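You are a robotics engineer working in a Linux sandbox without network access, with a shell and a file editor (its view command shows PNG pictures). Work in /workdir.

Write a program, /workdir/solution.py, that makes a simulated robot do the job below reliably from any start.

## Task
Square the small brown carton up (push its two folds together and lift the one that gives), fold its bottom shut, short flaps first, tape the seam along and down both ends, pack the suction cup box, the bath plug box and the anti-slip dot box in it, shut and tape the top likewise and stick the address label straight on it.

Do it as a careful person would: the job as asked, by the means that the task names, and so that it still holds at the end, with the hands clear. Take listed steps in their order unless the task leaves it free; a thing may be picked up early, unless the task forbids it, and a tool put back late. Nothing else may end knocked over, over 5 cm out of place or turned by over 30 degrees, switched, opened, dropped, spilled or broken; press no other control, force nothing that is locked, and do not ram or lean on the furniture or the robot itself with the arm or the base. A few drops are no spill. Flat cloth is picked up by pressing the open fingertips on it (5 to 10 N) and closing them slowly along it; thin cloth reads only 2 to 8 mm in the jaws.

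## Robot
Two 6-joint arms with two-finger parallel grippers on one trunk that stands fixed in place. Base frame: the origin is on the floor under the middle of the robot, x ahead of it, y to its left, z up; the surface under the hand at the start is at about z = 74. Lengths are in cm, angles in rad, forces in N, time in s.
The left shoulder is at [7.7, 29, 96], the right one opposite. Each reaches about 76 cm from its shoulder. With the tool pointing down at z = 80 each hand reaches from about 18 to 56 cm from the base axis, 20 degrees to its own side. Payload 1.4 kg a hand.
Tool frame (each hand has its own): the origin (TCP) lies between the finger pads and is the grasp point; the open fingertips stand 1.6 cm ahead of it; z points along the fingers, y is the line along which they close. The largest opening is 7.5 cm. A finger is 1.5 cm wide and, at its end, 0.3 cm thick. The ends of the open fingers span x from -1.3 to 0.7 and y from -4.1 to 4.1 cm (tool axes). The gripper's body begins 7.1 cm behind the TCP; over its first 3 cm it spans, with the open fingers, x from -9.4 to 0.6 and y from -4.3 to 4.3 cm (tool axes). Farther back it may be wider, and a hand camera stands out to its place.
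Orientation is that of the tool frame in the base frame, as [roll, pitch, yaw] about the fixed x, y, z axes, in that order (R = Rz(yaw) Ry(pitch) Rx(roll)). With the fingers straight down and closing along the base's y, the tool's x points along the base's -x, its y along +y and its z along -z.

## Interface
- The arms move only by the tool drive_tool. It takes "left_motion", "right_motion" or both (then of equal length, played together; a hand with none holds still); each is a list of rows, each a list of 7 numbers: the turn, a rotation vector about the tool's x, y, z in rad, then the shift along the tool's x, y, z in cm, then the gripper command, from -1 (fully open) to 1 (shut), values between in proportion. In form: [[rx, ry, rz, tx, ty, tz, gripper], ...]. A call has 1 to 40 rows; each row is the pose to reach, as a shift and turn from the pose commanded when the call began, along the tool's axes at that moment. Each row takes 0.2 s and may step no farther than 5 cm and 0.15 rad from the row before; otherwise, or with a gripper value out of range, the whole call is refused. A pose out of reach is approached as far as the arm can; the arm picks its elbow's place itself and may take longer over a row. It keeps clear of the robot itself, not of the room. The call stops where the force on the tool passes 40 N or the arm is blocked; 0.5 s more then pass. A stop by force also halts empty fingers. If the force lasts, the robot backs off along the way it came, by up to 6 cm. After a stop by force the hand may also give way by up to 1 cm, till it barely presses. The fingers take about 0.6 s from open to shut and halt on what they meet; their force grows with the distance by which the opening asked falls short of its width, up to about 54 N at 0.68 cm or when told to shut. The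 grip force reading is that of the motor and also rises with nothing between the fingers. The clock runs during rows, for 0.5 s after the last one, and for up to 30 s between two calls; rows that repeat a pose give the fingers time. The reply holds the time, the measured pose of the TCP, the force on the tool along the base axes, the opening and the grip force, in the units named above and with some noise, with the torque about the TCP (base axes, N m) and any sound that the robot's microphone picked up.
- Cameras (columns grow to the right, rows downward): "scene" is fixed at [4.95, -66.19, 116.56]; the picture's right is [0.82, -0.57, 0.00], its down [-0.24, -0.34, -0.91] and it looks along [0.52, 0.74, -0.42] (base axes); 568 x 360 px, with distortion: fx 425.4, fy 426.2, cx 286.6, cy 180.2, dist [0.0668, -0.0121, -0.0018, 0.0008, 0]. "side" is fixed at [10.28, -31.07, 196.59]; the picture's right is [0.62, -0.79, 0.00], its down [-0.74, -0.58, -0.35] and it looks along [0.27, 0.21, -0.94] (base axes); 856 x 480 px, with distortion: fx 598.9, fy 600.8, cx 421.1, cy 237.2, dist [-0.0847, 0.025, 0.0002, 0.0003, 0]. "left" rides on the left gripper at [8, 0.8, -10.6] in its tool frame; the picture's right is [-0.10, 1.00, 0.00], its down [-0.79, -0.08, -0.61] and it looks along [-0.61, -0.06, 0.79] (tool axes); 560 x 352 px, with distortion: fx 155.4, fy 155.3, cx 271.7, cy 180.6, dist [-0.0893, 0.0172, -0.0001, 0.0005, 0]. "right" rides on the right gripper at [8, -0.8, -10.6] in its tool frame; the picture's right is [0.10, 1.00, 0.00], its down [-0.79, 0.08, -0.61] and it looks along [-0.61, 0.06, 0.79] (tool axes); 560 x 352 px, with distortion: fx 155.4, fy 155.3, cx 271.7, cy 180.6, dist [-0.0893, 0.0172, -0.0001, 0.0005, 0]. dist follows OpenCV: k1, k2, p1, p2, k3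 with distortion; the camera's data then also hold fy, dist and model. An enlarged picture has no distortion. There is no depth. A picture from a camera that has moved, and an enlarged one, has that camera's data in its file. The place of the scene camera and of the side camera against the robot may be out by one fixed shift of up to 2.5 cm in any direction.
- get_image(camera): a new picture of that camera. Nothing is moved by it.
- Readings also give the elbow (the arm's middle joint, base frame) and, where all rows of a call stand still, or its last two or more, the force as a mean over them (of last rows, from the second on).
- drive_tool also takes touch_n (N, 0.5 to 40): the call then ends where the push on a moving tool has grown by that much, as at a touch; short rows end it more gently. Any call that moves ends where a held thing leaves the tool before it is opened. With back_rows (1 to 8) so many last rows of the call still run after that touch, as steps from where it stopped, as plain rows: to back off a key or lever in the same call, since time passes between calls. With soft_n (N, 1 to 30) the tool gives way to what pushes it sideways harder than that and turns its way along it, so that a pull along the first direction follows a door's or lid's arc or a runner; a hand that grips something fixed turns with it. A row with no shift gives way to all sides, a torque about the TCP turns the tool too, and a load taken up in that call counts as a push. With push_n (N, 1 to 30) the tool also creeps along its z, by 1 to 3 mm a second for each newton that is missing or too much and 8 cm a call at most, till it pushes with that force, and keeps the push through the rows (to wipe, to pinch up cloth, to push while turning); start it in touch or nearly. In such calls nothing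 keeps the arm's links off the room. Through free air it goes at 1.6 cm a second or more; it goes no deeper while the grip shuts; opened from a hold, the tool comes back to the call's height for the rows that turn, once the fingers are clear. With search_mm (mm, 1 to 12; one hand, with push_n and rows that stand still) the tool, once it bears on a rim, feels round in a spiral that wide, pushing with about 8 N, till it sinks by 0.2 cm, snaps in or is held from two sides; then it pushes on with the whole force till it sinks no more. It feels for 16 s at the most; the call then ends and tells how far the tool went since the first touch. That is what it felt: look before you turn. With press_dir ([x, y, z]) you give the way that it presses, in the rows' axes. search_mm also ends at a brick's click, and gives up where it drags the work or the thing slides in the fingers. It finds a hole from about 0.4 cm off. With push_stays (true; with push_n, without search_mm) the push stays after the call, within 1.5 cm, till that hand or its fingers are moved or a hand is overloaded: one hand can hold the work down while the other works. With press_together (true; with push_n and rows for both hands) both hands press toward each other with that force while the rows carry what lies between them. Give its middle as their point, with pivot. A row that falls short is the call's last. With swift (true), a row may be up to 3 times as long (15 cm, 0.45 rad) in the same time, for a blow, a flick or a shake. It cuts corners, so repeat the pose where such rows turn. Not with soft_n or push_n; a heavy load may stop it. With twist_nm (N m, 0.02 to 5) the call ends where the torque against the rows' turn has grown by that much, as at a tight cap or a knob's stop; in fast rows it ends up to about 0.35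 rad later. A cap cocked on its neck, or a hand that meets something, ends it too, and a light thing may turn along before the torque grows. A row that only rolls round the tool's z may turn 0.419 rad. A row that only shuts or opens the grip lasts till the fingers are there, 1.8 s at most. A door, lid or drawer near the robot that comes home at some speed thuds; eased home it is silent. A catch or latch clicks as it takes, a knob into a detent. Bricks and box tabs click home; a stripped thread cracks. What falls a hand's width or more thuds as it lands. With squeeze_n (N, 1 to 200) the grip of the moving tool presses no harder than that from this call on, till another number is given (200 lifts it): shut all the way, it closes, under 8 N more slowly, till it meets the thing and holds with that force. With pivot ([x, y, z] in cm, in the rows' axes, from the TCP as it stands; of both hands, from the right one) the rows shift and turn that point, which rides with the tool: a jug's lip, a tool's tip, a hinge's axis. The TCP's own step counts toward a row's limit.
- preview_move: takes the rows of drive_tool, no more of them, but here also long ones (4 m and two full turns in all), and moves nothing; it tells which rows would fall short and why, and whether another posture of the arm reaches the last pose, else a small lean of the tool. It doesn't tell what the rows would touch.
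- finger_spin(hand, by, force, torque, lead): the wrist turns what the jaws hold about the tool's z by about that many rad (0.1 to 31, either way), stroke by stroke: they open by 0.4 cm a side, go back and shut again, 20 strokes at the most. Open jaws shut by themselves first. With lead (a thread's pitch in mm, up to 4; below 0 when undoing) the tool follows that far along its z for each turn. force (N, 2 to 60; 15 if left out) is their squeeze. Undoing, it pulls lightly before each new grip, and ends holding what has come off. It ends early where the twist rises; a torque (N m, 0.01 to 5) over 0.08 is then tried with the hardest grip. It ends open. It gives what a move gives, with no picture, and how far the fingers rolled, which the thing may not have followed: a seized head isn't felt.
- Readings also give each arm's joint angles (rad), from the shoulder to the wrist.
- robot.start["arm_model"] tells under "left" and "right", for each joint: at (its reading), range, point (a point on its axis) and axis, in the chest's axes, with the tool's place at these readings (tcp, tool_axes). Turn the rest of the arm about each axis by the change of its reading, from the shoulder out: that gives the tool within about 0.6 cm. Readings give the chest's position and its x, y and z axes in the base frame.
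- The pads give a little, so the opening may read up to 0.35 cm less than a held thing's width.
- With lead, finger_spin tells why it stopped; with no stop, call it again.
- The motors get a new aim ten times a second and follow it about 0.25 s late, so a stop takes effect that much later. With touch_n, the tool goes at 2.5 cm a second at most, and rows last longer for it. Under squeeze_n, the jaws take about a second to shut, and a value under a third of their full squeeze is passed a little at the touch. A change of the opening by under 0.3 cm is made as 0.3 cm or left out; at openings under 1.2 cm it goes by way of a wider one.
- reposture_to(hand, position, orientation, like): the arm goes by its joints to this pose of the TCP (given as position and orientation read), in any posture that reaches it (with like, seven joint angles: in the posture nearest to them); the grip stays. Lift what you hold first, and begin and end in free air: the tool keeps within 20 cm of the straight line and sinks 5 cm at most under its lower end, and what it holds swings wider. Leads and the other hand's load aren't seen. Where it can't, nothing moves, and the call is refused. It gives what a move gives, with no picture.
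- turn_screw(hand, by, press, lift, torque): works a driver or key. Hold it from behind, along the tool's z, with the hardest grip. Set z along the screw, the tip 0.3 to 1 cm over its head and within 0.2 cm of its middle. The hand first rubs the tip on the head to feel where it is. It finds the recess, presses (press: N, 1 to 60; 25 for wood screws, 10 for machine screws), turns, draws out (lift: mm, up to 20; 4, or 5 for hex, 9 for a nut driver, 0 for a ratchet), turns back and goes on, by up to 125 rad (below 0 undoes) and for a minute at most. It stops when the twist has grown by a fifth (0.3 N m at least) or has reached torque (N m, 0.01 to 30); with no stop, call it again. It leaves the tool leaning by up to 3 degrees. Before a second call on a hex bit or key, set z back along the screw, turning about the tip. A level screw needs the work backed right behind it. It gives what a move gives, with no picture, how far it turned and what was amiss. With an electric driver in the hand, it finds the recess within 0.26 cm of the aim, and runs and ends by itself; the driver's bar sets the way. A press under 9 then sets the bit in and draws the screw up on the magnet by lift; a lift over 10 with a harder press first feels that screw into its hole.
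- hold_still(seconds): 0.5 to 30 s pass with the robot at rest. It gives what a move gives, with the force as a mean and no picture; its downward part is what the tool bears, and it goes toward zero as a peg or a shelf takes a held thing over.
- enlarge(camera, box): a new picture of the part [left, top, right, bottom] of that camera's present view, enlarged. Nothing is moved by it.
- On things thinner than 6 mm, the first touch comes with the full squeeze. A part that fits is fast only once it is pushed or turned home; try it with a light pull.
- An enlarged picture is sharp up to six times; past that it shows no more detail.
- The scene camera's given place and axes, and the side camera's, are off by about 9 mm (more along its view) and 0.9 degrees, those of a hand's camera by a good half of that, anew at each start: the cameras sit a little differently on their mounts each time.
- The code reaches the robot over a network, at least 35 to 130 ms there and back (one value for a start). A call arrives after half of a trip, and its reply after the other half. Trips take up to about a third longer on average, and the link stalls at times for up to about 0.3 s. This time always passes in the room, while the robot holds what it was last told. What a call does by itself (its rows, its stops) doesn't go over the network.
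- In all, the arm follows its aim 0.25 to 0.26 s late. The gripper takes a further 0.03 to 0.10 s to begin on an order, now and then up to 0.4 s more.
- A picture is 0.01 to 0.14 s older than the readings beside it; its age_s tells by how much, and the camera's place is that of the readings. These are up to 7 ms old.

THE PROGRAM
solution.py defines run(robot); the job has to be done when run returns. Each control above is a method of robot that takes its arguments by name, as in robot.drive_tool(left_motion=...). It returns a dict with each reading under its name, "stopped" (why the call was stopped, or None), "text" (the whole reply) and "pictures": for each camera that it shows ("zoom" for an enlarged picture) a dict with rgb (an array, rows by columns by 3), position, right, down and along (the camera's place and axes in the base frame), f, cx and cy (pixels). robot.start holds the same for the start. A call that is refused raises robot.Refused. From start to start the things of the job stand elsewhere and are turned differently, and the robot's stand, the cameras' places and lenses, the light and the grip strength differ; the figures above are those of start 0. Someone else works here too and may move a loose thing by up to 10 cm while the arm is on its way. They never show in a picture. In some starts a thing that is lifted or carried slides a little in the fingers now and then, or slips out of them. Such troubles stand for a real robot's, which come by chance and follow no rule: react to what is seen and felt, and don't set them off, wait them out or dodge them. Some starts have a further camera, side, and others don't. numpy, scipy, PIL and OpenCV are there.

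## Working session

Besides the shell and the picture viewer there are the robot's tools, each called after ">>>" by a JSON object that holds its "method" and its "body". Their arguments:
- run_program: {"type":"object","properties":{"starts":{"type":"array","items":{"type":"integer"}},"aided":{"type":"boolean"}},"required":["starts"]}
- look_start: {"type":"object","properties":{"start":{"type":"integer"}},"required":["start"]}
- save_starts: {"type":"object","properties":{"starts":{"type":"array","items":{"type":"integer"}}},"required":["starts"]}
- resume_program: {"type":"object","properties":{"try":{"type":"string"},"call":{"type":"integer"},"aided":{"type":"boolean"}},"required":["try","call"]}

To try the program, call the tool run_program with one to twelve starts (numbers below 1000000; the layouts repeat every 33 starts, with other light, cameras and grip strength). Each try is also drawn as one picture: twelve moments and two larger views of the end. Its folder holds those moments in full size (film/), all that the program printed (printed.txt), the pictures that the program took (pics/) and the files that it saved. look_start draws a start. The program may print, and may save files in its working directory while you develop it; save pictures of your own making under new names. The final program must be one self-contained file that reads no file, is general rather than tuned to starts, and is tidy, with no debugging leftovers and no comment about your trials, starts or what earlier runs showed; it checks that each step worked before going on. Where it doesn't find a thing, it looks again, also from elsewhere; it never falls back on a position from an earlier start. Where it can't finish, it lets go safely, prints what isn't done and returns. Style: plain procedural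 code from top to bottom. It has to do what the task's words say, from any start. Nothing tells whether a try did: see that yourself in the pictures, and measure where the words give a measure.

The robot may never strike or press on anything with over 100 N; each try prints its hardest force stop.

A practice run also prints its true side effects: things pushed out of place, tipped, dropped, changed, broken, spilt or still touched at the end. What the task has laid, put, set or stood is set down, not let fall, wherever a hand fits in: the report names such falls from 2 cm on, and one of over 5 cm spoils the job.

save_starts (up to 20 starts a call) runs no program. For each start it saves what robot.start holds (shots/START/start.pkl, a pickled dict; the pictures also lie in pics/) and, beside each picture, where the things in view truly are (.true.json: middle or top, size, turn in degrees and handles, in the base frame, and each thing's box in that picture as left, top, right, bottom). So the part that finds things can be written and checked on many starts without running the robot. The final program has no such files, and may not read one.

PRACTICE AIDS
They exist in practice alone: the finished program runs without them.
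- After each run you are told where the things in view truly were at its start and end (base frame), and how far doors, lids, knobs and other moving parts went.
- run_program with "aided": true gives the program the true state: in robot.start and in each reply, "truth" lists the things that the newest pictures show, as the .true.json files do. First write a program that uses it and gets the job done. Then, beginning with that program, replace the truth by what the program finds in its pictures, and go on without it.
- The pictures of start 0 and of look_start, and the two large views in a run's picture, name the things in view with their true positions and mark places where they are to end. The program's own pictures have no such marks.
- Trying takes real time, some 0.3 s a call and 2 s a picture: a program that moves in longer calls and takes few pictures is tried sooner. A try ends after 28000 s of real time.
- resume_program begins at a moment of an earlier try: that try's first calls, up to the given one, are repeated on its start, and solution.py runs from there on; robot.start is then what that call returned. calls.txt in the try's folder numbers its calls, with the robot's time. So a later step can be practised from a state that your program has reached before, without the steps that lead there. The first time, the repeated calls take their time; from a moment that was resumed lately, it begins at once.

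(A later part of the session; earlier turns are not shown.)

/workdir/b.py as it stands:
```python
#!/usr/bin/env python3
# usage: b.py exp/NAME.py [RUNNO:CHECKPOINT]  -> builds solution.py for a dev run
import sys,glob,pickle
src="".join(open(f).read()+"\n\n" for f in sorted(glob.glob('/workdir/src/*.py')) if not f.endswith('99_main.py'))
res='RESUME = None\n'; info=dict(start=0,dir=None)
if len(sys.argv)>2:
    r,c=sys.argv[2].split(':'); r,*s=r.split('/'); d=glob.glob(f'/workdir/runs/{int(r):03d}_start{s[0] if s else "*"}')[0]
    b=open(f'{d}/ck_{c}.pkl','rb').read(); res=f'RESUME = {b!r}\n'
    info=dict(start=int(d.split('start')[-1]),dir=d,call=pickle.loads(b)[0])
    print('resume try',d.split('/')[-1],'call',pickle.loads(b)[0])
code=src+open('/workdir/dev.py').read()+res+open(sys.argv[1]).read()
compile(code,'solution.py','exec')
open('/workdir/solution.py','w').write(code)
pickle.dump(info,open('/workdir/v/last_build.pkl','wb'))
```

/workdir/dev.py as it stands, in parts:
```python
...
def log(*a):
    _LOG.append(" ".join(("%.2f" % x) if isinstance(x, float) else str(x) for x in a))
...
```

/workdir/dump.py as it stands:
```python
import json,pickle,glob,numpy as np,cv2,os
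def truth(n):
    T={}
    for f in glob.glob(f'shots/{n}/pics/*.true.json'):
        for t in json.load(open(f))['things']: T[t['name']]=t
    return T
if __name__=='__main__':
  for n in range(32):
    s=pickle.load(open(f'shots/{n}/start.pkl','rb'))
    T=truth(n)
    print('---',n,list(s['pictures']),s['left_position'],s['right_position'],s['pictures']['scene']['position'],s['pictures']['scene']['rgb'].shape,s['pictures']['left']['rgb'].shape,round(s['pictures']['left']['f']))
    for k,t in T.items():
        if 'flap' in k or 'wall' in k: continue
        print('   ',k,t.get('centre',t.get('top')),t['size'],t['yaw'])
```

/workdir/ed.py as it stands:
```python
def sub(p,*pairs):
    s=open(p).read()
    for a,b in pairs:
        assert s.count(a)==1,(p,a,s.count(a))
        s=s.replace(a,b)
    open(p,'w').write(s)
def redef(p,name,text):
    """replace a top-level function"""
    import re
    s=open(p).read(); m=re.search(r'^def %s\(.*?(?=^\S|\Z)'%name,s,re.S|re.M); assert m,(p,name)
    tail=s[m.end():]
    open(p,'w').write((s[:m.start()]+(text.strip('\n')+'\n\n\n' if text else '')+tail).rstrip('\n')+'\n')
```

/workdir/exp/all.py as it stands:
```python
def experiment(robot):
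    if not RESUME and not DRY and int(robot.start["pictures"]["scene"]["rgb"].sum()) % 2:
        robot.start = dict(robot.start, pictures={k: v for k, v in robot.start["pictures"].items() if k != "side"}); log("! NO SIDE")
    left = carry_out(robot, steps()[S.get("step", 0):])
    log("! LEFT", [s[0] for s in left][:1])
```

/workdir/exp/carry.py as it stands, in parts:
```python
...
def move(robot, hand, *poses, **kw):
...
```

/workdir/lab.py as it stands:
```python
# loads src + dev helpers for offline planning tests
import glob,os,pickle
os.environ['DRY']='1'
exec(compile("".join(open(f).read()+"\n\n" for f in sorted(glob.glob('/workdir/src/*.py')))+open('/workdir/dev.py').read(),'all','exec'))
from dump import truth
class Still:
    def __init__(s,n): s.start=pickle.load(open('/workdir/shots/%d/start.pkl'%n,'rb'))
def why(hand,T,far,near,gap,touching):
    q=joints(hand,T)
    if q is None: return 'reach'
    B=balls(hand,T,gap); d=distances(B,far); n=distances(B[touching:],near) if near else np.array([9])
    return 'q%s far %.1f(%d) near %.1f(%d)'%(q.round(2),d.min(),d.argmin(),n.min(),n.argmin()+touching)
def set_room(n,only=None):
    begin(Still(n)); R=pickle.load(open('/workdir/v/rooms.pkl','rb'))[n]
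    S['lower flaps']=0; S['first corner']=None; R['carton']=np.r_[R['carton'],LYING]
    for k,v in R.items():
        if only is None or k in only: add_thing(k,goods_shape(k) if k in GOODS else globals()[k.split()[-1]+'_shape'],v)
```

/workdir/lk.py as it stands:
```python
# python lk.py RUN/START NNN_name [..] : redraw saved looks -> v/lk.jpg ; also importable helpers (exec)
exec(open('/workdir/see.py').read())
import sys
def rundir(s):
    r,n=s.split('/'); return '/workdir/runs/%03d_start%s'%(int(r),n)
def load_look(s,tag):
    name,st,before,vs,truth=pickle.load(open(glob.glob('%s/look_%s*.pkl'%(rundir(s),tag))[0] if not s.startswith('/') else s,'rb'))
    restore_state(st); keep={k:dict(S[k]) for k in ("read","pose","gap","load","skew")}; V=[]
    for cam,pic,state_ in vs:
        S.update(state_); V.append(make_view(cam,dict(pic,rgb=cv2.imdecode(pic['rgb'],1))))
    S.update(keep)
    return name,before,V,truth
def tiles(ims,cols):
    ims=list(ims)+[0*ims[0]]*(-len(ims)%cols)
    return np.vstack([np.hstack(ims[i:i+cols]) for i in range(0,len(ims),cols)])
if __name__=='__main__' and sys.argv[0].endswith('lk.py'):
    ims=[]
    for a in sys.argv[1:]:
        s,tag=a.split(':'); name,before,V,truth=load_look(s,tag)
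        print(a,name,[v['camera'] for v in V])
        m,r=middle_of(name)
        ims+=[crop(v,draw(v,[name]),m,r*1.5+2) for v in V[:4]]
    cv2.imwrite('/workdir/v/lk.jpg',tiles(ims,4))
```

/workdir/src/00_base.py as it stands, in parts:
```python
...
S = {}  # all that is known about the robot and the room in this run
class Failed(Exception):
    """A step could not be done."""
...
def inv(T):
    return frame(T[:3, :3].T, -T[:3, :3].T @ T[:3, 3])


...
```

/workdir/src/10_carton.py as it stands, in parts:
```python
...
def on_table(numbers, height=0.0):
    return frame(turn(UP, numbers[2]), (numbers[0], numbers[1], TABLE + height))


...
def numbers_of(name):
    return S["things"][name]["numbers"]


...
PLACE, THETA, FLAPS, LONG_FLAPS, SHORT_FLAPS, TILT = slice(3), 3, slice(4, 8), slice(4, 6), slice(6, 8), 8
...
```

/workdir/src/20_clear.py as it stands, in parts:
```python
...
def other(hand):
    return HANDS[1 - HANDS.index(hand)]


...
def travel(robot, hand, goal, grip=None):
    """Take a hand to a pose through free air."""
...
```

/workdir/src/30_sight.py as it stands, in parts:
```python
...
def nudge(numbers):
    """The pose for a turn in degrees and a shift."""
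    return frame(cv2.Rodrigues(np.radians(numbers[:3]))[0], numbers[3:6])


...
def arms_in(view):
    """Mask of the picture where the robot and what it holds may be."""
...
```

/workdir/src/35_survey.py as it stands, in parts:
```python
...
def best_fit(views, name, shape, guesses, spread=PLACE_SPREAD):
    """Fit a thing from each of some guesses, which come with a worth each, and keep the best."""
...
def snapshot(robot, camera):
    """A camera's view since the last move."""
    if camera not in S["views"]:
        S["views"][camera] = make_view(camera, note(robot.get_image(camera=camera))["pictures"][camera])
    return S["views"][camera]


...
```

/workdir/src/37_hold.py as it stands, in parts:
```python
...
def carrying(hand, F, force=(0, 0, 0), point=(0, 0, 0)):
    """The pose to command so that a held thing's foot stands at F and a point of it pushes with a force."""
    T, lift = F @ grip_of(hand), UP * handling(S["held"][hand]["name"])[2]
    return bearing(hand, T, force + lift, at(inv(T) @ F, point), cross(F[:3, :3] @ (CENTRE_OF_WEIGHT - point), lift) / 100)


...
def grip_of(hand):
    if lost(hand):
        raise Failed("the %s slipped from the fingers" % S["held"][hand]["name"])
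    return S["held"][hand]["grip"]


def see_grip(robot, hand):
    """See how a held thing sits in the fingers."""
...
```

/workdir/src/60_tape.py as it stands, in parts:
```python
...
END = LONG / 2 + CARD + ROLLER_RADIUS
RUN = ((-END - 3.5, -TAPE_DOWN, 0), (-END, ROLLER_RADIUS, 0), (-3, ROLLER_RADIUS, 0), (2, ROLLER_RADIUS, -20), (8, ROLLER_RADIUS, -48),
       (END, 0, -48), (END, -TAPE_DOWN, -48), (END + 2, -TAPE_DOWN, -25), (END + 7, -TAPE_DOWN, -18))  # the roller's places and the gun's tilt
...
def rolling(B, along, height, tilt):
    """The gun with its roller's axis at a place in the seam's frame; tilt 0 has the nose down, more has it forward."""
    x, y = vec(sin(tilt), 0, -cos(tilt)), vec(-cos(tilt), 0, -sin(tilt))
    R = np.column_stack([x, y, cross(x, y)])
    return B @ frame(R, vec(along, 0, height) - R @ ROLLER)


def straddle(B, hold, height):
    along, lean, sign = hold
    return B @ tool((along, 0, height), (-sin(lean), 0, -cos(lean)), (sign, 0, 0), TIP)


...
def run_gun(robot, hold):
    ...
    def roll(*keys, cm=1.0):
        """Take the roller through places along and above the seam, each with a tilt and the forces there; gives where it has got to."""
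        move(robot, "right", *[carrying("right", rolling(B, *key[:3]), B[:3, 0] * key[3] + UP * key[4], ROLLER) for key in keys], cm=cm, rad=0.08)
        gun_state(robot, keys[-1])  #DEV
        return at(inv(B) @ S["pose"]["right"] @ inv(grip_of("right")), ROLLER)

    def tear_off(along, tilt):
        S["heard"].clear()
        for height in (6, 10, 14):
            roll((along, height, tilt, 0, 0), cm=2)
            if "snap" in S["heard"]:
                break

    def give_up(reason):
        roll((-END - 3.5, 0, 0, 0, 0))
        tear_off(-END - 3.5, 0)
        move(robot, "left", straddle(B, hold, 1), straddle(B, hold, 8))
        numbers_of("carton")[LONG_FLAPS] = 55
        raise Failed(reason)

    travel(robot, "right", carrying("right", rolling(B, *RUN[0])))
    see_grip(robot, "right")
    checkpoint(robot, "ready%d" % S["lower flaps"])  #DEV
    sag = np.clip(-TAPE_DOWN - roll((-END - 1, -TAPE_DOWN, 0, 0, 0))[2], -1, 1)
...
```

```bash
cd /workdir && grep -h -A1 "ck ready" runs/07[0-9]*/log.txt | grep -v "^--" | paste - - | sed -E 's/#[0-9]+ see in hand//; s/ck ready.*gun/gun/; s/box.*//' | awk '{print}' | python -c "
import sys,re
n=0
for l in sys.stdin:
    v=[float(x) for x in re.findall(r'-?\d+\.\d*',l)]
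    n+=1
    if len(v)>=10 and (max(map(abs,v[3:6]))>0.6 or max(map(abs,v[7:10]))>0.6 or max(map(abs,v[:3]))>3): print(l.strip()[:150])
print(n)
"; sed -n '/^def best_fit/,/^def /p' src/3*.py; sed -n '/^def tape(/,/^def /p;/^def recover/,$p' src/80_job.py
```

```text
[-0.   0.5] [ 0.   0.4 -0.   0.1] s19 n84 d2.84 gun [ 0.3  0.3 -1.9]
[-0.   0.5] [ 0.   0.2  0.  -0.1] s14 n77 d3.18 gun [ 0.3  0.6 -2.2]
[-0.1 -0.6] [-0.3  0.9 -0.   0.2] s73 n94 d2.29 gun [0.1 0.5 0. ]
[-0.1 -0.7] [ 0.1  0.3  0.  -0.7] s74 n58 d1.82 gun [ 0.6 -0.1  0.3]
[-0.1  0.3] [-0.   1.   0.   0.4] s68 n82 d0.71 gun [ 0.5  0.3 -0.3]
[0.1 0.7] [ 0.3  0.7  0.  -0.4] s54 n87 d1.64 gun [ 0.2 -0.1  0.2]
[ 0.  -7.8] [ 0.1 -0.1  0.   0.5] s51 n124 d2.13 gun [ 0.5 -0.8 -0.3]
[ 0.2 -0.1] [ 0.8  0.7  0.  -0.2] s62 n100 d1.32 gun [0.1 0.1 0.1]
[0.1 1.6] [ 0.5  0.9  0.  -0.4] s68 n96 d2.21 gun [ 0.4 -0.4 -0.3]
[-0.  -0.8] [ 0.1  1.4 -0.   0.5] s55 n83 d0.93 gun [ 0.3  0.4 -0.3]
[ 0.1 -0.8] [ 0.6  0.9  0.  -0.2] s75 n88 d2.77 gun [ 0.5  0.2 -0.1]
[ 0.1 -1. ] [ 0.6  0.8  0.  -0.2] s71 n89 d2.60 gun [0.5 0.3 0. ]
[-0.  -0.6] [0.1 0.9 0.  0.2] s71 n85 d3.01 gun [ 0.3  0.1 -0. ]
[ 0.1 -1. ] [0.5 0.7 0.  0.1] s59 n80 d2.76 gun [ 0.3  0.4 -0.1]
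[ 0.1 -1.7] [ 0.4  0.9  0.  -0.1] s78 n117 d0.94 gun [0.3 0.1 0. ]
[-0.1 -0.5] [-0.1  0.9 -0.   0. ] s62 n88 d2.64 gun [ 0.2 -0.1 -0.1]
[ 0.  -1.4] [ 0.   0.4 -0.   0.3] s51 n82 d2.94 gun [ 0.7  0.6 -0.3]
[ 0.  -0.9] [0.2 0.6 0.  0.4] s60 n78 d2.61 gun [ 0.9  0.8 -0.2]
[ 0.  -1.1] [0.1 0.4 0.  0.2] s54 n80 d2.83 gun [ 0.7  0.6 -0.4]
[ 0.  -0.8] [0.  0.4 0.  0.2] s57 n77 d2.73 gun [ 0.7  0.7 -0.3]
[-0.2 -5.7] [-0.6 -1.2 -0.   1.1] s50 n131 d1.75 gun [ 0.4 -2.3 -1. ]
101
def best_fit(views, name, shape, guesses, spread=PLACE_SPREAD):
    """Fit a thing from each of some guesses, which come with a worth each, and keep the best."""
    tried, most = [], max(worth for worth, _ in guesses)
    for worth, numbers in guesses:
        if worth >= most - 0.35 * abs(most):
            add_thing(name, shape, numbers)
            fit(views, {name: spread}, (14, 9, 6, 4, 3))
            tried.append(dict(S["things"][name], worth=worth))
    S["things"][name] = max(tried, key=lambda thing: thing["worth"] / 2 + quality(thing))
    return S["things"][name]


def quality(thing):
def tape(robot):
    if "right" not in S["held"]:
        if numbers_of("carton")[LONG_FLAPS].min() < CREASED:
            shut_long_flaps(robot)
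        make_workable(robot, [taping_room])
        fetch_gun(robot)
    tape_seam(robot)


def lay_down(robot):
def recover(robot):
    """Get the hands empty and clear after a step went wrong, and see how that left the carton."""
    for action in (lambda: free_hand(robot, "right"), lambda: free_hand(robot, "left"), lambda: look(robot, "carton", carton_guesses())):
        try:
            action()
        except Exception as trouble:
            print("Could not get clear: %s." % trouble)
            log("!! recover", told(trouble))  #DEV


def carry_out(robot, todo):
    """Do the steps in turn, each with a few tries; gives those that are left."""
    for done, (title, step, *arguments) in enumerate(todo):
        begin_step(robot, title)  #DEV
        for _ in range(6):
            try:
                glance(robot)
                step(robot, *arguments)
                break
            except Exception as trouble:
                print("Could not %s: %s." % (title, trouble))
                log("!! FAILED", title, told(trouble))  #DEV
                recover(robot)
        else:
            return todo[done:]
    return []
```

```bash
cd /workdir && sed -n '/^def arms_in/,/^def /p;/^def fit(/,/^def /p;/^def snapshot/,/^def /p;/^def quality/,/^def /p' src/3*.py | grep -v "^$"; grep -n "see_grip" src/*.py; sed -n '/^def restore_state/,/^def /p' dev.py; sed -n '/^def free_hand/,/^def /p' src/80_job.py
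```

```text
def arms_in(view):
    """Mask of the picture where the robot and what it holds may be."""
    mask = np.zeros(view["rgb"].shape[:2], np.uint8)
    eye, circle = view["T"][:3, 3], np.array([(cos(a), sin(a)) for a in range(0, 360, 30)])
    for hand in HANDS:
        own, B = hand == view["camera"], standing(hand)
        shoulder, elbow = arm_chain(hand, reached(hand, S["pose"][hand]))[1][:2]
        B = np.vstack([B] + [np.r_[shoulder + (elbow - shoulder) * t, 4.5] for t in (0, 0.25, 0.5)])
        groups = [np.arange(0, FINGERS, 2), np.arange(1, FINGERS, 2)] + [[i] for i in range(FINGERS, len(B))]
        for group in groups:
            outline = []
            for ball in B[group]:
                to = ball[:3] - eye
                radius = ball[3] + (0.4 if own else 1.2)
                if to @ view["T"][:3, 2] > 2 * radius and not (own and np.linalg.norm(to) < 10.5 and len(group) == 1):
                    side = unit(cross(to, view["T"][:3, 1]))
                    outline.append(project(view, ball[:3] + radius * circle @ np.array([side, unit(cross(to, side))])))
            if outline:
                cv2.fillConvexPoly(mask, cv2.convexHull(np.vstack(outline).astype(np.int32)), 1)
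    return mask
def colours_at(view, pixels):
def fit(views, spreads, reaches=(14, 9, 6, 4, 3), calibrate=False):
    """Adjust things, each within about its spread, and the views' errors to the edges in the pictures.
    Each thing is left with the doubt in its numbers, the count of its outline's points in view and the share of them found."""
    things, cameras = S["things"], sorted({view["camera"] for view in views}) if calibrate else []
    owners = [things[name] for name in spreads] + views + [S["cameras"][camera] for camera in cameras]
    starts = np.cumsum([0] + [len(owner["numbers"]) for owner in owners])
    columns = {id(owner): slice(a, b) for owner, a, b in zip(owners, starts, starts[1:])}
    expected = np.r_[np.concatenate([numbers_of(name) for name in spreads]), np.zeros(starts[-1] - starts[len(spreads)])]
    spread = 1e-4 + np.concatenate(list(spreads.values()) + [VIEW_SPREAD[view["camera"] in HANDS] for view in views]
                                   + [CAMERA_SPREAD[camera in HANDS] for camera in cameras])
    samples = {name: edge_points(coloured(name)) for name in spreads}
    for reach in reaches:
        parts, rows, misses, weights = {name: coloured(name) for name in things}, [], [], []
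        for name in spreads:
            P, found_count, count = placed(parts[name], *samples[name][:2]), 0, 0
            slopes = np.stack([placed(coloured(name, numbers_of(name) + 0.01 * axis), *samples[name][:2]) - P for axis in np.eye(len(spreads[name]))], 2) / 0.01
            others = [part for key, more in parts.items() if key != name for part in more] + [SLAB]
            for view in views:
                use, normals, found, worth, outline = find_edges(view, parts[name], samples[name], others, reach)
                here = (normals * project(view, P[use])).sum(axis=1)
                pull = np.column_stack([((normals * project(view, P[use] + 0.01 * axis)).sum(axis=1) - here) / 0.01 for axis in np.eye(3)])
                row, own_pull = np.zeros((len(use), starts[-1])), pull @ view["T"][:3, :3]
                row[:, columns[id(things[name])]] = np.einsum("ni,nij->nj", pull, slopes[use])
                row[:, columns[id(view)]] = -np.hstack([np.radians(np.cross(at(inv(view["T"]), P[use]), own_pull)), own_pull])
                if calibrate:
                    row[:, columns[id(S["cameras"][view["camera"]])]] = row[:, columns[id(view)]] @ camera_slopes(view)
                blur = np.hypot(1, 0.12 * np.linalg.norm(pull, axis=1))
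                rows, misses, weights = rows + [row / blur[:, None]], misses + [(found - here) / blur], weights + [worth]
                found_count, count = found_count + ((np.abs(found - here) < 2 * blur) & (worth > 0.15))[outline].sum(), count + outline.sum()
            things[name].update(count=count, share=found_count / max(count, 1))
        J, miss, weight = np.vstack(rows), np.concatenate(misses), np.concatenate(weights)
        now, step = np.concatenate([owner["numbers"] for owner in owners]), np.zeros(starts[-1])
        for scale in (0.6, 0.4, 0.25, 0.2, 0.2):
            w = weight / (1 + ((miss - J @ step) / (scale * reach)) ** 2) ** 2 / (reach / 2.5) ** 2
            normal = (J.T * w) @ J + np.diag(spread ** -2.0)
            step = np.linalg.solve(normal, (J.T * w) @ miss + (expected - now) / spread ** 2)
        doubt = np.sqrt(np.diag(np.linalg.inv(normal)))
        for owner in owners:
            owner.update(numbers=(now + step)[columns[id(owner)]], doubt=doubt[columns[id(owner)]])
        for view in views:
            view["T"] = camera_pose(view)
def colour_map(views, kind, points):
def quality(thing):
    return thing["share"] * thing["count"] / (thing["count"] + 20)
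def well_seen(name):
def snapshot(robot, camera):
    """A camera's view since the last move."""
    if camera not in S["views"]:
        S["views"][camera] = make_view(camera, note(robot.get_image(camera=camera))["pictures"][camera])
    return S["views"][camera]
def views_of(robot, point):
src/37_hold.py:106:def see_grip(robot, hand):
src/60_tape.py:195:    see_grip(robot, "right")
src/65_pack.py:66:        see_grip(robot, hand)
def restore_state(old):
    S.clear(); S["first corner"] = None; S.update(homes={"gun": old["gun's place"]} if "gun's place" in old else {}, heard=[], astray=dict.fromkeys(HANDS, False)); S.update(old)
    for k, t in list(S["things"].items()) + [(t["name"], t) for t in S["held"].values()]:
        t["shape"] = goods_shape(k) if k in GOODS else globals().get(t["shape"])
_PICS = []
def keep_look(robot, name, views, before=None, found=()):
def free_hand(robot, hand):
    if hand in S["held"] and lost(hand):
        release(robot, hand, 7.5)
    withdraw(robot, hand)
    if hand in S["held"]:
        set_down(robot, hand, S["held"][hand]["numbers"])
    park(robot, hand, standing(other(hand)))


def recover(robot):
```

```bash
cd /workdir && export OMP_NUM_THREADS=1 && cat > e1.py <<'EOF'
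from ed import *
redef('src/37_hold.py','see_grip','''def seen_grip(robot, hand):
    """How a held thing is seen to sit in the fingers."""
    held, load = S["held"][hand], S["load"].pop(hand)
    views = [snapshot(robot, camera) for camera in S["cameras"] if camera != other(hand)]
    views = [dict(view, hidden=arms_in(view)) for view in views]
    S["load"][hand] = load
    T, parts = S["pose"][hand], [(inv(grip_of(hand)) @ inv(on_table(np.zeros(3))) @ P, half, kind) for P, half, kind in held["shape"](np.zeros(3))]
    slips = list(product((0, -1.5, 1.5, -3), (0, -10))) if held["name"] == "gun" else [(0, 0)]
    guesses = [(1 - abs(rise) / 40 - abs(droop) / 200, np.r_[0, droop, 0, T[2, :3] * rise]) for rise, droop in slips]
    best_fit(views, "in hand", lambda numbers: [(T @ nudge(numbers) @ P, half, kind) for P, half, kind in parts], guesses, (0.7, 4, 0.7, 0.7, 0.05, 0.7))
    keep_look(robot, "in hand", views, hand)  #DEV
    seen = S["things"].pop("in hand")
    S["dev"] = seen  #DEV
    return held["grip"] @ inv(nudge(seen["numbers"] * (seen["share"] > 0.4)))
''')
sub('src/60_tape.py',('''    see_grip(robot, "right")
''','''    S["held"]["right"]["grip"] = seen_grip(robot, "right")
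'''))
sub('src/65_pack.py',('''see_grip(robot, hand)''','''S["held"][hand]["grip"] = seen_grip(robot, hand)'''))
EOF
python e1.py; cat > k57.py <<'EOF'
exec(open('/workdir/lk.py').read())
import re,time
keep_look=lambda *a,**k:None
for f in sorted(glob.glob('/workdir/runs/%s/log.txt'%sys.argv[1])):
    L=open(f).read().split('\n'); d=os.path.dirname(f)
    for i,l in enumerate(L):
        if 'straddle at' in l and 'see carton' in L[i+1]:
            n=int(L[i+1].split()[0][1:]); p='%s/look_%03d_cart.pkl'%(d,n)
            if not os.path.exists(p): continue
            name,before,V,truth=load_look(p,'')
            S['views']={v['camera']:v for v in V if v['rgb'].shape[:2]==S['cameras'][v['camera']].get('shape',v['rgb'].shape[:2])}
            cams=S['cameras']; S['cameras']={k:v for k,v in cams.items() if k in S['views']}
            t=time.time(); g=seen_grip(None,'right'); G=S['pose']['right']@inv(g); G0=S['pose']['right']@inv(S['held']['right']['grip'])
            tr=[v for k,v in truth.items() if 'gun' in k]
            print(d[-12:],n,list(S['views']),S['dev']['numbers'].round(1),'s%.2f'%S['dev']['share'],'roll dz %.1f'%(G[2,3]-G0[2,3]),'true dz',[round(x['centre'][2]-2.9-G0[2,3],1) for x in tr],'%.1fs'%(time.time()-t))
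EOF
python k57.py '079*'; python k57.py '070_start146';  python k57.py '075*'
```

```text
079_start266 670 ['scene', 'left', 'side'] [-0.   0.1  0.1  0.1 -0.   0.1] s0.57 roll dz -0.1 true dz [np.float64(-0.3)] 0.6s
079_start266 732 ['scene', 'right', 'left', 'side'] [-0.1 -2.2  0.4 -1.3  0.   3.3] s0.61 roll dz -3.8 true dz [np.float64(-4.1)] 1.0s
070_start146 246 ['scene', 'left', 'side'] [ 0.  -2.2 -0.6 -0.1 -0.   0.2] s0.91 roll dz -0.5 true dz [np.float64(-0.5)] 0.8s
070_start146 315 ['scene', 'left', 'side'] [-0.   1.7 -0.6  0.1 -0.   0.8] s0.84 roll dz -0.5 true dz [np.float64(-0.4)] 0.9s
075_start264 153 ['scene', 'left', 'side'] [ 0.1  0.3 -0.2  0.1 -0.   0.2] s0.78 roll dz -0.2 true dz [np.float64(-0.2)] 0.9s
075_start264 457 ['scene', 'left', 'side'] [-0.  -0.2  0.1  0.   0.   0.2] s0.73 roll dz -0.2 true dz [np.float64(-0.2)] 0.9s
075_start265 202 ['scene', 'left'] [ 0.   0.5 -0.2 -0.1 -0.   0. ] s0.89 roll dz 0.0 true dz [np.float64(-0.2)] 0.3s
075_start265 463 ['scene', 'left'] [ 0.  -0.2  0.1 -0.1  0.   0. ] s0.82 roll dz -0.1 true dz [np.float64(-0.2)] 0.3s
075_start265 507 ['scene', 'left'] [ 0.  -0.1  0.1 -0.1  0.   0.1] s0.78 roll dz -0.1 true dz [np.float64(-0.1)] 0.3s
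075_start266 242 ['scene', 'left', 'side'] [ 0.  -0.1  0.   0.1 -0.  -1.5] s0.57 roll dz 1.5 true dz [np.float64(-0.3)] 0.6s
075_start266 291 ['scene', 'left', 'side'] [ 0.   0.2  0.1 -0.2 -0.   0.1] s0.68 roll dz -0.1 true dz [np.float64(-0.3)] 0.6s
075_start271 151 ['scene', 'left', 'side'] [0.1 0.1 0.1 0.  0.  0.1] s0.69 roll dz -0.1 true dz [np.float64(-0.3)] 0.7s
075_start271 458 ['scene', 'left', 'side'] [ 0.1 -9.5  0.  -0.1 -0.  -1.2] s0.81 roll dz -0.1 true dz [np.float64(-0.2)] 0.7s
075_start276 154 ['scene', 'left', 'side'] [ 0.  -1.  -0.   0.1 -0.   0.2] s0.78 roll dz -0.4 true dz [np.float64(-0.2)] 0.7s
075_start276 448 ['scene', 'left', 'side'] [ 0.1 -0.7 -0.  -0.1 -0.   0.2] s0.82 roll dz -0.3 true dz [np.float64(-0.2)] 0.6s
075_start278 231 ['scene', 'left'] [-0.  -1.8 -0.2 -0.4 -0.   0.3] s0.78 roll dz -0.6 true dz [np.float64(-0.5)] 0.3s
075_start278 558 ['scene', 'left'] [ 0.   1.2 -0.1 -0.1  0.   1.2] s0.74 roll dz -1.0 true dz [np.float64(-0.4)] 0.3s
075_start278 597 ['scene', 'left'] [-0.  -1.3 -0.  -0.3 -0.   0.2] s0.68 roll dz -0.5 true dz [np.float64(-0.4)] 0.3s
075_start278 644 ['scene', 'left'] [ 0.  -7.5 -0.1  0.2 -0.  -0.3] s0.70 roll dz -0.7 true dz [np.float64(-0.5)] 0.3s
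075_start278 682 ['scene', 'left'] [-0.  -0.9  0.  -0.2  0.   0.2] s0.70 roll dz -0.4 true dz [np.float64(-0.5)] 0.3s
075_start278 729 ['scene', 'left'] [-0.  -1.3  0.1 -0.1  0.   0.2] s0.61 roll dz -0.4 true dz [np.float64(-0.5)] 0.3s
075_start278 767 ['scene', 'left'] [-0.  -0.6  0.1 -0.1  0.   0.2] s0.65 roll dz -0.3 true dz [np.float64(-0.4)] 0.3s
075_start280 147 ['scene', 'left'] [ 0.1 -6.4  0.1 -0.4  0.  -0.3] s0.76 roll dz -0.6 true dz [np.float64(-0.2)] 0.6s
075_start280 406 ['scene', 'left'] [ 0.1 -6.6  0.  -0.5  0.  -0.3] s0.75 roll dz -0.7 true dz [np.float64(-0.2)] 0.6s
075_start282 175 ['scene', 'left', 'side'] [-0.  -8.4 -0.1 -0.  -0.  -1.5] s0.88 roll dz 0.3 true dz [np.float64(-0.1)] 0.6s
075_start282 484 ['scene', 'left', 'side'] [-0.  -0.1  0.   0.   0.   0.1] s0.80 roll dz -0.2 true dz [np.float64(-0.2)] 0.5s
075_start283 143 ['scene', 'left'] [ 0.  -3.  -0.3 -0.2 -0.  -0.4] s0.87 roll dz -0.1 true dz [np.float64(-0.2)] 0.6s
075_start283 411 ['scene', 'left'] [ 0.  -3.3 -0.3 -0.1 -0.  -0.1] s0.93 roll dz -0.4 true dz [np.float64(-0.1)] 0.6s
075_start284 149 ['scene', 'left'] [ 0.  -1.   0.2 -0.1  0.   0. ] s0.73 roll dz -0.2 true dz [np.float64(-0.2)] 0.4s
075_start284 488 ['scene', 'left'] [-0.  -0.2 -0.  -0.1  0.   0.3] s0.82 roll dz -0.4 true dz [np.float64(-0.2)] 0.5s
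075_start292 185 ['scene', 'left', 'side'] [ 0.  -1.5 -0.1 -0.1 -0.  -0.1] s0.79 roll dz -0.2 true dz [np.float64(-0.2)] 0.7s
075_start292 518 ['scene', 'left', 'side'] [ 0.1 -0.9 -0.  -0.2 -0.   0.1] s0.78 roll dz -0.2 true dz [np.float64(-0.1)] 0.7s
```

```bash
cd /workdir && export OMP_NUM_THREADS=1 && cat > e1.py <<'EOF'
from ed import *
redef('src/37_hold.py','seen_grip','''def see_grip(robot, hand, least=0.0):
    """See how a held thing sits in the fingers; tells whether it has slid by more than `least` cm, and takes note of it then."""
    held, load = S["held"][hand], S["load"].pop(hand)
    views = [snapshot(robot, camera) for camera in S["cameras"] if camera != other(hand)]
    views = [dict(view, hidden=arms_in(view)) for view in views]
    S["load"][hand] = load
    T, parts = S["pose"][hand], [(inv(grip_of(hand)) @ inv(on_table(np.zeros(3))) @ P, half, kind) for P, half, kind in held["shape"](np.zeros(3))]
    guesses = [(1 - abs(rise) / 40, np.r_[0, 0, 0, T[2, :3] * rise]) for rise in ((0, -1.5, 1.5, -3) if held["name"] == "gun" else (0,))]
    best_fit(views, "in hand", lambda numbers: [(T @ nudge(numbers) @ P, half, kind) for P, half, kind in parts], guesses, (0.7, 4, 0.7, 0.7, 0.05, 0.7))
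    keep_look(robot, "in hand", views, hand)  #DEV
    seen = S["things"].pop("in hand")
    S["dev"] = seen  #DEV
    grip = held["grip"] @ inv(nudge(seen["numbers"]))
    slid = seen["share"] > 0.4 and np.linalg.norm((inv(grip) - inv(held["grip"]))[:3, 3]) > least
    if slid:
        held["grip"] = grip
    return slid
''')
sub('src/65_pack.py',('''S["held"][hand]["grip"] = seen_grip(robot, hand)''','''see_grip(robot, hand)'''))
sub('src/60_tape.py',('''    def give_up(reason):
        roll((-END - 3.5, 0, 0, 0, 0))
        tear_off(-END - 3.5, 0)
        move(robot, "left", straddle(B, hold, 1), straddle(B, hold, 8))
        numbers_of("carton")[LONG_FLAPS] = 55
        raise Failed(reason)

    travel(robot, "right", carrying("right", rolling(B, *RUN[0])))
    S["held"]["right"]["grip"] = seen_grip(robot, "right")
''','''    def give_up(reason, begun=True):
        if begun:
            roll((-END - 3.5, 0, 0, 0, 0))
            tear_off(-END - 3.5, 0)
        move(robot, "left", straddle(B, hold, 1), straddle(B, hold, 8))
        numbers_of("carton")[LONG_FLAPS] = 55
        raise Failed(reason)

    if see_grip(robot, "right", 1.8):
        give_up("the gun has slid in the fingers", begun=False)
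    travel(robot, "right", carrying("right", rolling(B, *RUN[0])))
    see_grip(robot, "right")
'''))
EOF
python e1.py; time python plan.py 0,14 | tail -5; ./b.py exp/all.py; python -c "
for l in (29,14,11,9,20,21,23,32,4,7,10,13): print(l,[n for n in range(297,400) if n%33==l][0],end='; ')"
```

```text
0 STOP t172 cpu 11 pinch 1 pass 1 gun 1
 !! FAILED tape the bottom the gun has slid in the fingers
14 STOP t203 cpu 15 pinch 1 pass 2 gun 1
 !! FAILED tape the bottom the gun has slid in the fingers
29 326; 14 311; 11 308; 9 306; 20 317; 21 318; 23 320; 32 329; 4 301; 7 304; 10 307; 13 310; 
real	0m15.708s
user	0m26.636s
sys	0m0.051s
```

```bash
cd /workdir && grep -n "see_grip" plan.py dev.py lab.py exp/*.py | cut -c1-220
```

```text
plan.py:27:survey=see_grip=snap=boxes_state=carton_state=tr=gun_state=checkpoint=state=print_=nothing
```

```bash
cd /workdir && export OMP_NUM_THREADS=1 && grep -n "^nothing\|def nothing" plan.py; sed -i '27s/.*/survey=snap=boxes_state=carton_state=tr=gun_state=checkpoint=state=print_=nothing; see_grip=lambda *a:False/' plan.py && python plan.py 0,14 | tail -5; ./b.py exp/all.py
```

```text
26:def nothing(*a,**k): return None,20,{}
0 OK t691 cpu 36 pinch 2 pass 6 gun 2
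14 OK t728 cpu 44 pinch 2 pass 7 gun 2
```

>>> {"method": "run_program", "body": {"starts": [301,304,306,307,308,310,311,317,318,320,326,298], "aided": true}}

```text
start 301: the program ran to its end; ended at 463 s after 188 calls; force stops 0; side effects: none; picture: runs/080_start301/film.png
truly, at the start (base frame, cm): suction cup box middle [38.0, 22.9, 75.8], turned 35.0 degrees; small brown carton inside top [42.9, -4.2, 81.8], turned -99.0 degrees; bath plug box middle [54.8, 29.9, 75.5], turned -126.0 degrees; anti-slip dot box middle [34.6, 39.7, 75.3], turned 34.0 degrees; address label middle [67.3, 22.6, 81.5], turned -103.0 degrees; small brown carton left bottom flap middle [39.4, -0.1, 74.8], turned to 0.0 degrees (shut 90.0, open 0.0); small brown carton front bottom flap middle [38.5, -3.5, 74.2], turned to 0.0 degrees (shut 90.0, open 0.0); small brown carton back bottom flap middle [36.2, -18.3, 75.1], turned to 0.0 degrees (shut 90.0, open 0.0); small brown carton left wall middle [47.8, -1.4, 74.8], turned to 2.0 degrees (shut 90.0, open 0.0); small brown carton right bottom flap middle [36.0, -21.8, 74.4], turned to -0.0 degrees (shut 90.0, open 0.0); small brown carton back wall middle [45.0, -19.7, 75.1], turned to 178.0 degrees (shut 90.0, open 0.0); small brown carton right wall middle [44.4, -23.2, 74.4], turned to 2.0 degrees (shut 90.0, open 0.0); small brown carton left top flap middle [56.2, -2.7, 74.8], turned to 0.0 degrees (shut 90.0, open 0.0); small brown carton front top flap middle [56.1, -6.2, 74.2], turned to 0.0 degrees (shut 90.0, open 0.0); small brown carton back top flap middle [53.7, -21.1, 75.1], turned to 0.0 degrees (shut 90.0, open 0.0); label feeder middle [70.5, 21.9, 77.7], turned -103.0 degrees
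truly, at the end (base frame, cm): small brown carton middle [32.6, -9.1, 86.6], turned -49.0 degrees; suction cup box middle [38.0, 22.9, 75.8], turned 35.0 degrees; small brown carton inside top [38.4, -4.1, 91.1], turned -49.0 degrees; bath plug box middle [54.8, 29.9, 75.5], turned -126.0 degrees; anti-slip dot box middle [34.6, 39.7, 75.3], turned 34.0 degrees; address label middle [67.3, 22.6, 81.5], turned -103.0 degrees; small brown carton front bottom flap middle [34.9, -7.1, 94.0], turned to 53.3 degrees (shut 90.0, open 0.0); small brown carton right bottom flap middle [43.6, -9.8, 90.8], turned to 98.3 degrees (shut 90.0, open 0.0); small brown carton right wall middle [46.0, -12.8, 86.6], turned to 87.4 degrees (shut 90.0, open 0.0); door lever middle [11.4, 57.2, 102.1], turned to -0.0 degrees (shut 0.0, open 40.0); small brown carton left wall middle [31.3, 4.1, 86.6], turned to 87.4 degrees (shut 90.0, open 0.0); small brown carton front top flap middle [32.7, -9.1, 77.8], turned to 0.5 degrees (shut 90.0, open 0.0); small brown carton left bottom flap middle [33.7, 1.2, 90.8], turned to 98.0 degrees (shut 90.0, open 0.0); blue tape gun middle [51.6, -42.2, 76.9], turned 41.0 degrees; small brown carton right top flap middle [46.0, -12.8, 78.2], turned to 0.3 degrees (shut 90.0, open 0.0); small brown carton back bottom flap middle [42.3, -1.5, 94.0], turned to 53.3 degrees (shut 90.0, open 0.0)
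truly, parts that move: small brown carton left bottom flap turns from 90 (shut) to 0 (open) degrees: 0 at the start, 0 to 165 on the way, 98 at the end; small brown carton front bottom flap turns from 90 (shut) to 0 (open) degrees: 0 at the start, -2.8 to 90.7 on the way, 53.3 at the end; small brown carton back bottom flap turns from 90 (shut) to 0 (open) degrees: 0 at the start, -7.7 to 90.7 on the way, 53.3 at the end; small brown carton left wall turns from 90 (shut) to 0 (open) degrees: 2 at the start, 2 to 135 on the way, 87.4 at the end; small brown carton right bottom flap turns from 90 (shut) to 0 (open) degrees: -0 at the start, -0 to 166.9 on the way, 98.3 at the end; small brown carton back wall turns from 90 (shut) to 0 (open) degrees: 178 at the start, 45 to 178 on the way, 92.6 at the end; small brown carton right wall turns from 90 (shut) to 0 (open) degrees: 2 at the start, 2 to 135 on the way, 87.4 at the end; small brown carton left top flap turns from 90 (shut) to 0 (open) degrees: 0 at the start, 0 to 0 on the way, 0 at the end
Could not tape the bottom: Can't get local object 'see_grip.<locals>.<lambda>'.
Could not get clear: the right hand finds no free way.
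Could not get clear: Can't get local object 'see_grip.<locals>.<lambda>'.
Could not tape the bottom: Can't get local object 'see_grip.<locals>.<lambda>'.
Could not get clear: Can't get local object 'see_grip.<locals>.<lambda>'.
Could not tape the bottom: Can't get local object 'see_grip.<locals>.<lambda>'.
Could not get clear: Can't get local object 'see_grip.<locals>.<lambda>'.
Could not tape the bottom: Can't get local object 'see_grip.<locals>.<lambda>'.
Could not get clear: Can't get local object 'see_grip.<locals>.<lambda>'.
Could not tape the bottom: Can't get local object 'see_grip.<locals>.<lambda>'.
Could not get clear: Can't get local object 'see_grip.<locals>.<lambda>'.
Could not tape the bottom: Can't get local object 'see_grip.<locals>.<lambda>'.
Could not get clear: Can't get local object 'see_grip.<locals>.<lambda>'.

start 304: the program ran to its end; ended at 509 s after 208 calls; force stops 0; side effects: none; picture: runs/080_start304/film.png
truly, at the start (base frame, cm): suction cup box middle [58.8, 19.8, 75.8], turned 174.0 degrees; small brown carton inside top [43.3, -15.8, 81.8], turned -96.0 degrees; bath plug box middle [53.3, 7.2, 75.5], turned 154.0 degrees; anti-slip dot box middle [41.0, 26.1, 75.3], turned -57.0 degrees; address label middle [62.8, 3.6, 81.5], turned -96.0 degrees; small brown carton left bottom flap middle [39.7, -11.8, 74.8], turned to 0.0 degrees (shut 90.0, open 0.0); small brown carton front bottom flap middle [38.9, -15.3, 74.2], turned to 0.0 degrees (shut 90.0, open 0.0); small brown carton back bottom flap middle [37.2, -30.2, 75.1], turned to 0.0 degrees (shut 90.0, open 0.0); small brown carton left wall middle [48.1, -12.8, 74.8], turned to 2.0 degrees (shut 90.0, open 0.0); small brown carton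 right bottom flap middle [37.2, -33.7, 74.4], turned to -0.0 degrees (shut 90.0, open 0.0); small brown carton back wall middle [46.0, -31.2, 75.1], turned to 178.0 degrees (shut 90.0, open 0.0); small brown carton right wall middle [45.6, -34.7, 74.4], turned to 2.0 degrees (shut 90.0, open 0.0); small brown carton left top flap middle [56.5, -13.8, 74.8], turned to 0.0 degrees (shut 90.0, open 0.0); small brown carton front top flap middle [56.5, -17.3, 74.2], turned to 0.0 degrees (shut 90.0, open 0.0); door lever middle [17.4, 46.2, 102.1], turned to -0.0 degrees (shut 0.0, open 40.0); small brown carton back top flap middle [54.8, -32.2, 75.1], turned to 0.0 degrees (shut 90.0, open 0.0)
truly, at the end (base frame, cm): small brown carton middle [32.8, -9.2, 86.6], turned -48.0 degrees; suction cup box middle [58.8, 19.8, 75.8], turned 174.0 degrees; small brown carton inside top [38.6, -4.1, 91.1], turned -48.0 degrees; bath plug box middle [47.4, 7.4, 75.5], turned 158.0 degrees; anti-slip dot box middle [41.0, 26.1, 75.3], turned -57.0 degrees; address label middle [62.8, 3.6, 81.5], turned -97.0 degrees; door lever middle [17.4, 46.2, 102.1], turned to -0.0 degrees (shut 0.0, open 40.0); small brown carton left wall middle [31.4, 4.0, 86.6], turned to 87.4 degrees (shut 90.0, open 0.0); small brown carton front bottom flap middle [35.1, -7.2, 94.0], turned to 53.2 degrees (shut 90.0, open 0.0); small brown carton left bottom flap middle [33.8, 1.0, 91.0], turned to 94.8 degrees (shut 90.0, open 0.0); small brown carton right bottom flap middle [43.8, -9.8, 91.1], turned to 93.9 degrees (shut 90.0, open 0.0); small brown carton right wall middle [46.2, -12.7, 86.6], turned to 87.4 degrees (shut 90.0, open 0.0); small brown carton left top flap middle [31.4, 3.9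, 78.2], turned to 1.0 degrees (shut 90.0, open 0.0); small brown carton back bottom flap middle [42.5, -1.6, 94.0], turned to 53.2 degrees (shut 90.0, open 0.0); small brown carton front top flap middle [32.9, -9.2, 77.8], turned to 0.8 degrees (shut 90.0, open 0.0); small brown carton back wall middle [44.7, 0.5, 86.6], turned to 92.6 degrees (shut 90.0, open 0.0)
truly, parts that move: small brown carton left bottom flap turns from 90 (shut) to 0 (open) degrees: 0 at the start, 0 to 162.1 on the way, 94.8 at the end; small brown carton front bottom flap turns from 90 (shut) to 0 (open) degrees: 0 at the start, -2.3 to 90.5 on the way, 53.2 at the end; small brown carton back bottom flap turns from 90 (shut) to 0 (open) degrees: 0 at the start, -9.1 to 90.5 on the way, 53.2 at the end; small brown carton left wall turns from 90 (shut) to 0 (open) degrees: 2 at the start, 2 to 135 on the way, 87.4 at the end; small brown carton right bottom flap turns from 90 (shut) to 0 (open) degrees: -0 at the start, -0 to 160 on the way, 93.9 at the end; small brown carton back wall turns from 90 (shut) to 0 (open) degrees: 178 at the start, 45 to 178 on the way, 92.6 at the end; small brown carton right wall turns from 90 (shut) to 0 (open) degrees: 2 at the start, 2 to 135 on the way, 87.4 at the end; small brown carton left top flap turns from 90 (shut) to 0 (open) degrees: 0 at the start, 0 to 9.2 on the way, 1 at the end
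Could not tape the bottom: Can't get local object 'see_grip.<locals>.<lambda>'.
Could not get clear: the right hand finds no free way.
Could not get clear: Can't get local object 'see_grip.<locals>.<lambda>'.
Could not tape the bottom: Can't get local object 'see_grip.<locals>.<lambda>'.
Could not get clear: Can't get local object 'see_grip.<locals>.<lambda>'.
Could not tape the bottom: Can't get local object 'see_grip.<locals>.<lambda>'.
Could not get clear: Can't get local object 'see_grip.<locals>.<lambda>'.
Could not tape the bottom: Can't get local object 'see_grip.<locals>.<lambda>'.
Could not get clear: Can't get local object 'see_grip.<locals>.<lambda>'.
Could not tape the bottom: Can't get local object 'see_grip.<locals>.<lambda>'.
Could not get clear: Can't get local object 'see_grip.<locals>.<lambda>'.
Could not tape the bottom: Can't get local object 'see_grip.<locals>.<lambda>'.
Could not get clear: Can't get local object 'see_grip.<locals>.<lambda>'.

start 306: the program ran to its end; ended at 484 s after 197 calls; force stops 0; side effects: none; picture: runs/080_start306/film.png
truly, at the start (base frame, cm): suction cup box middle [45.0, 19.0, 75.8], turned -6.0 degrees; small brown carton inside top [47.8, 0.1, 81.8], turned -100.0 degrees; bath plug box middle [62.5, 26.6, 75.5], turned 174.0 degrees; anti-slip dot box middle [47.3, 42.9, 75.3], turned -18.0 degrees; address label middle [71.2, 27.9, 81.5], turned -86.0 degrees; small brown carton back bottom flap middle [40.9, -13.9, 75.1], turned to 0.0 degrees (shut 90.0, open 0.0); small brown carton right bottom flap middle [40.7, -17.4, 74.4], turned to -0.0 degrees (shut 90.0, open 0.0); small brown carton front bottom flap middle [43.5, 0.9, 74.2], turned to 0.0 degrees (shut 90.0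, open 0.0); small brown carton left bottom flap middle [44.5, 4.2, 74.8], turned to 0.0 degrees (shut 90.0, open 0.0); small brown carton back wall middle [49.7, -15.4, 75.1], turned to 178.0 degrees (shut 90.0, open 0.0); small brown carton left wall middle [52.8, 2.8, 74.8], turned to 2.0 degrees (shut 90.0, open 0.0); small brown carton back top flap middle [58.4, -17.0, 75.1], turned to 0.0 degrees (shut 90.0, open 0.0); small brown carton front top flap middle [61.0, -2.2, 74.2], turned to 0.0 degrees (shut 90.0, open 0.0); small brown carton left top flap middle [61.2, 1.3, 74.8], turned to 0.0 degrees (shut 90.0, open 0.0)
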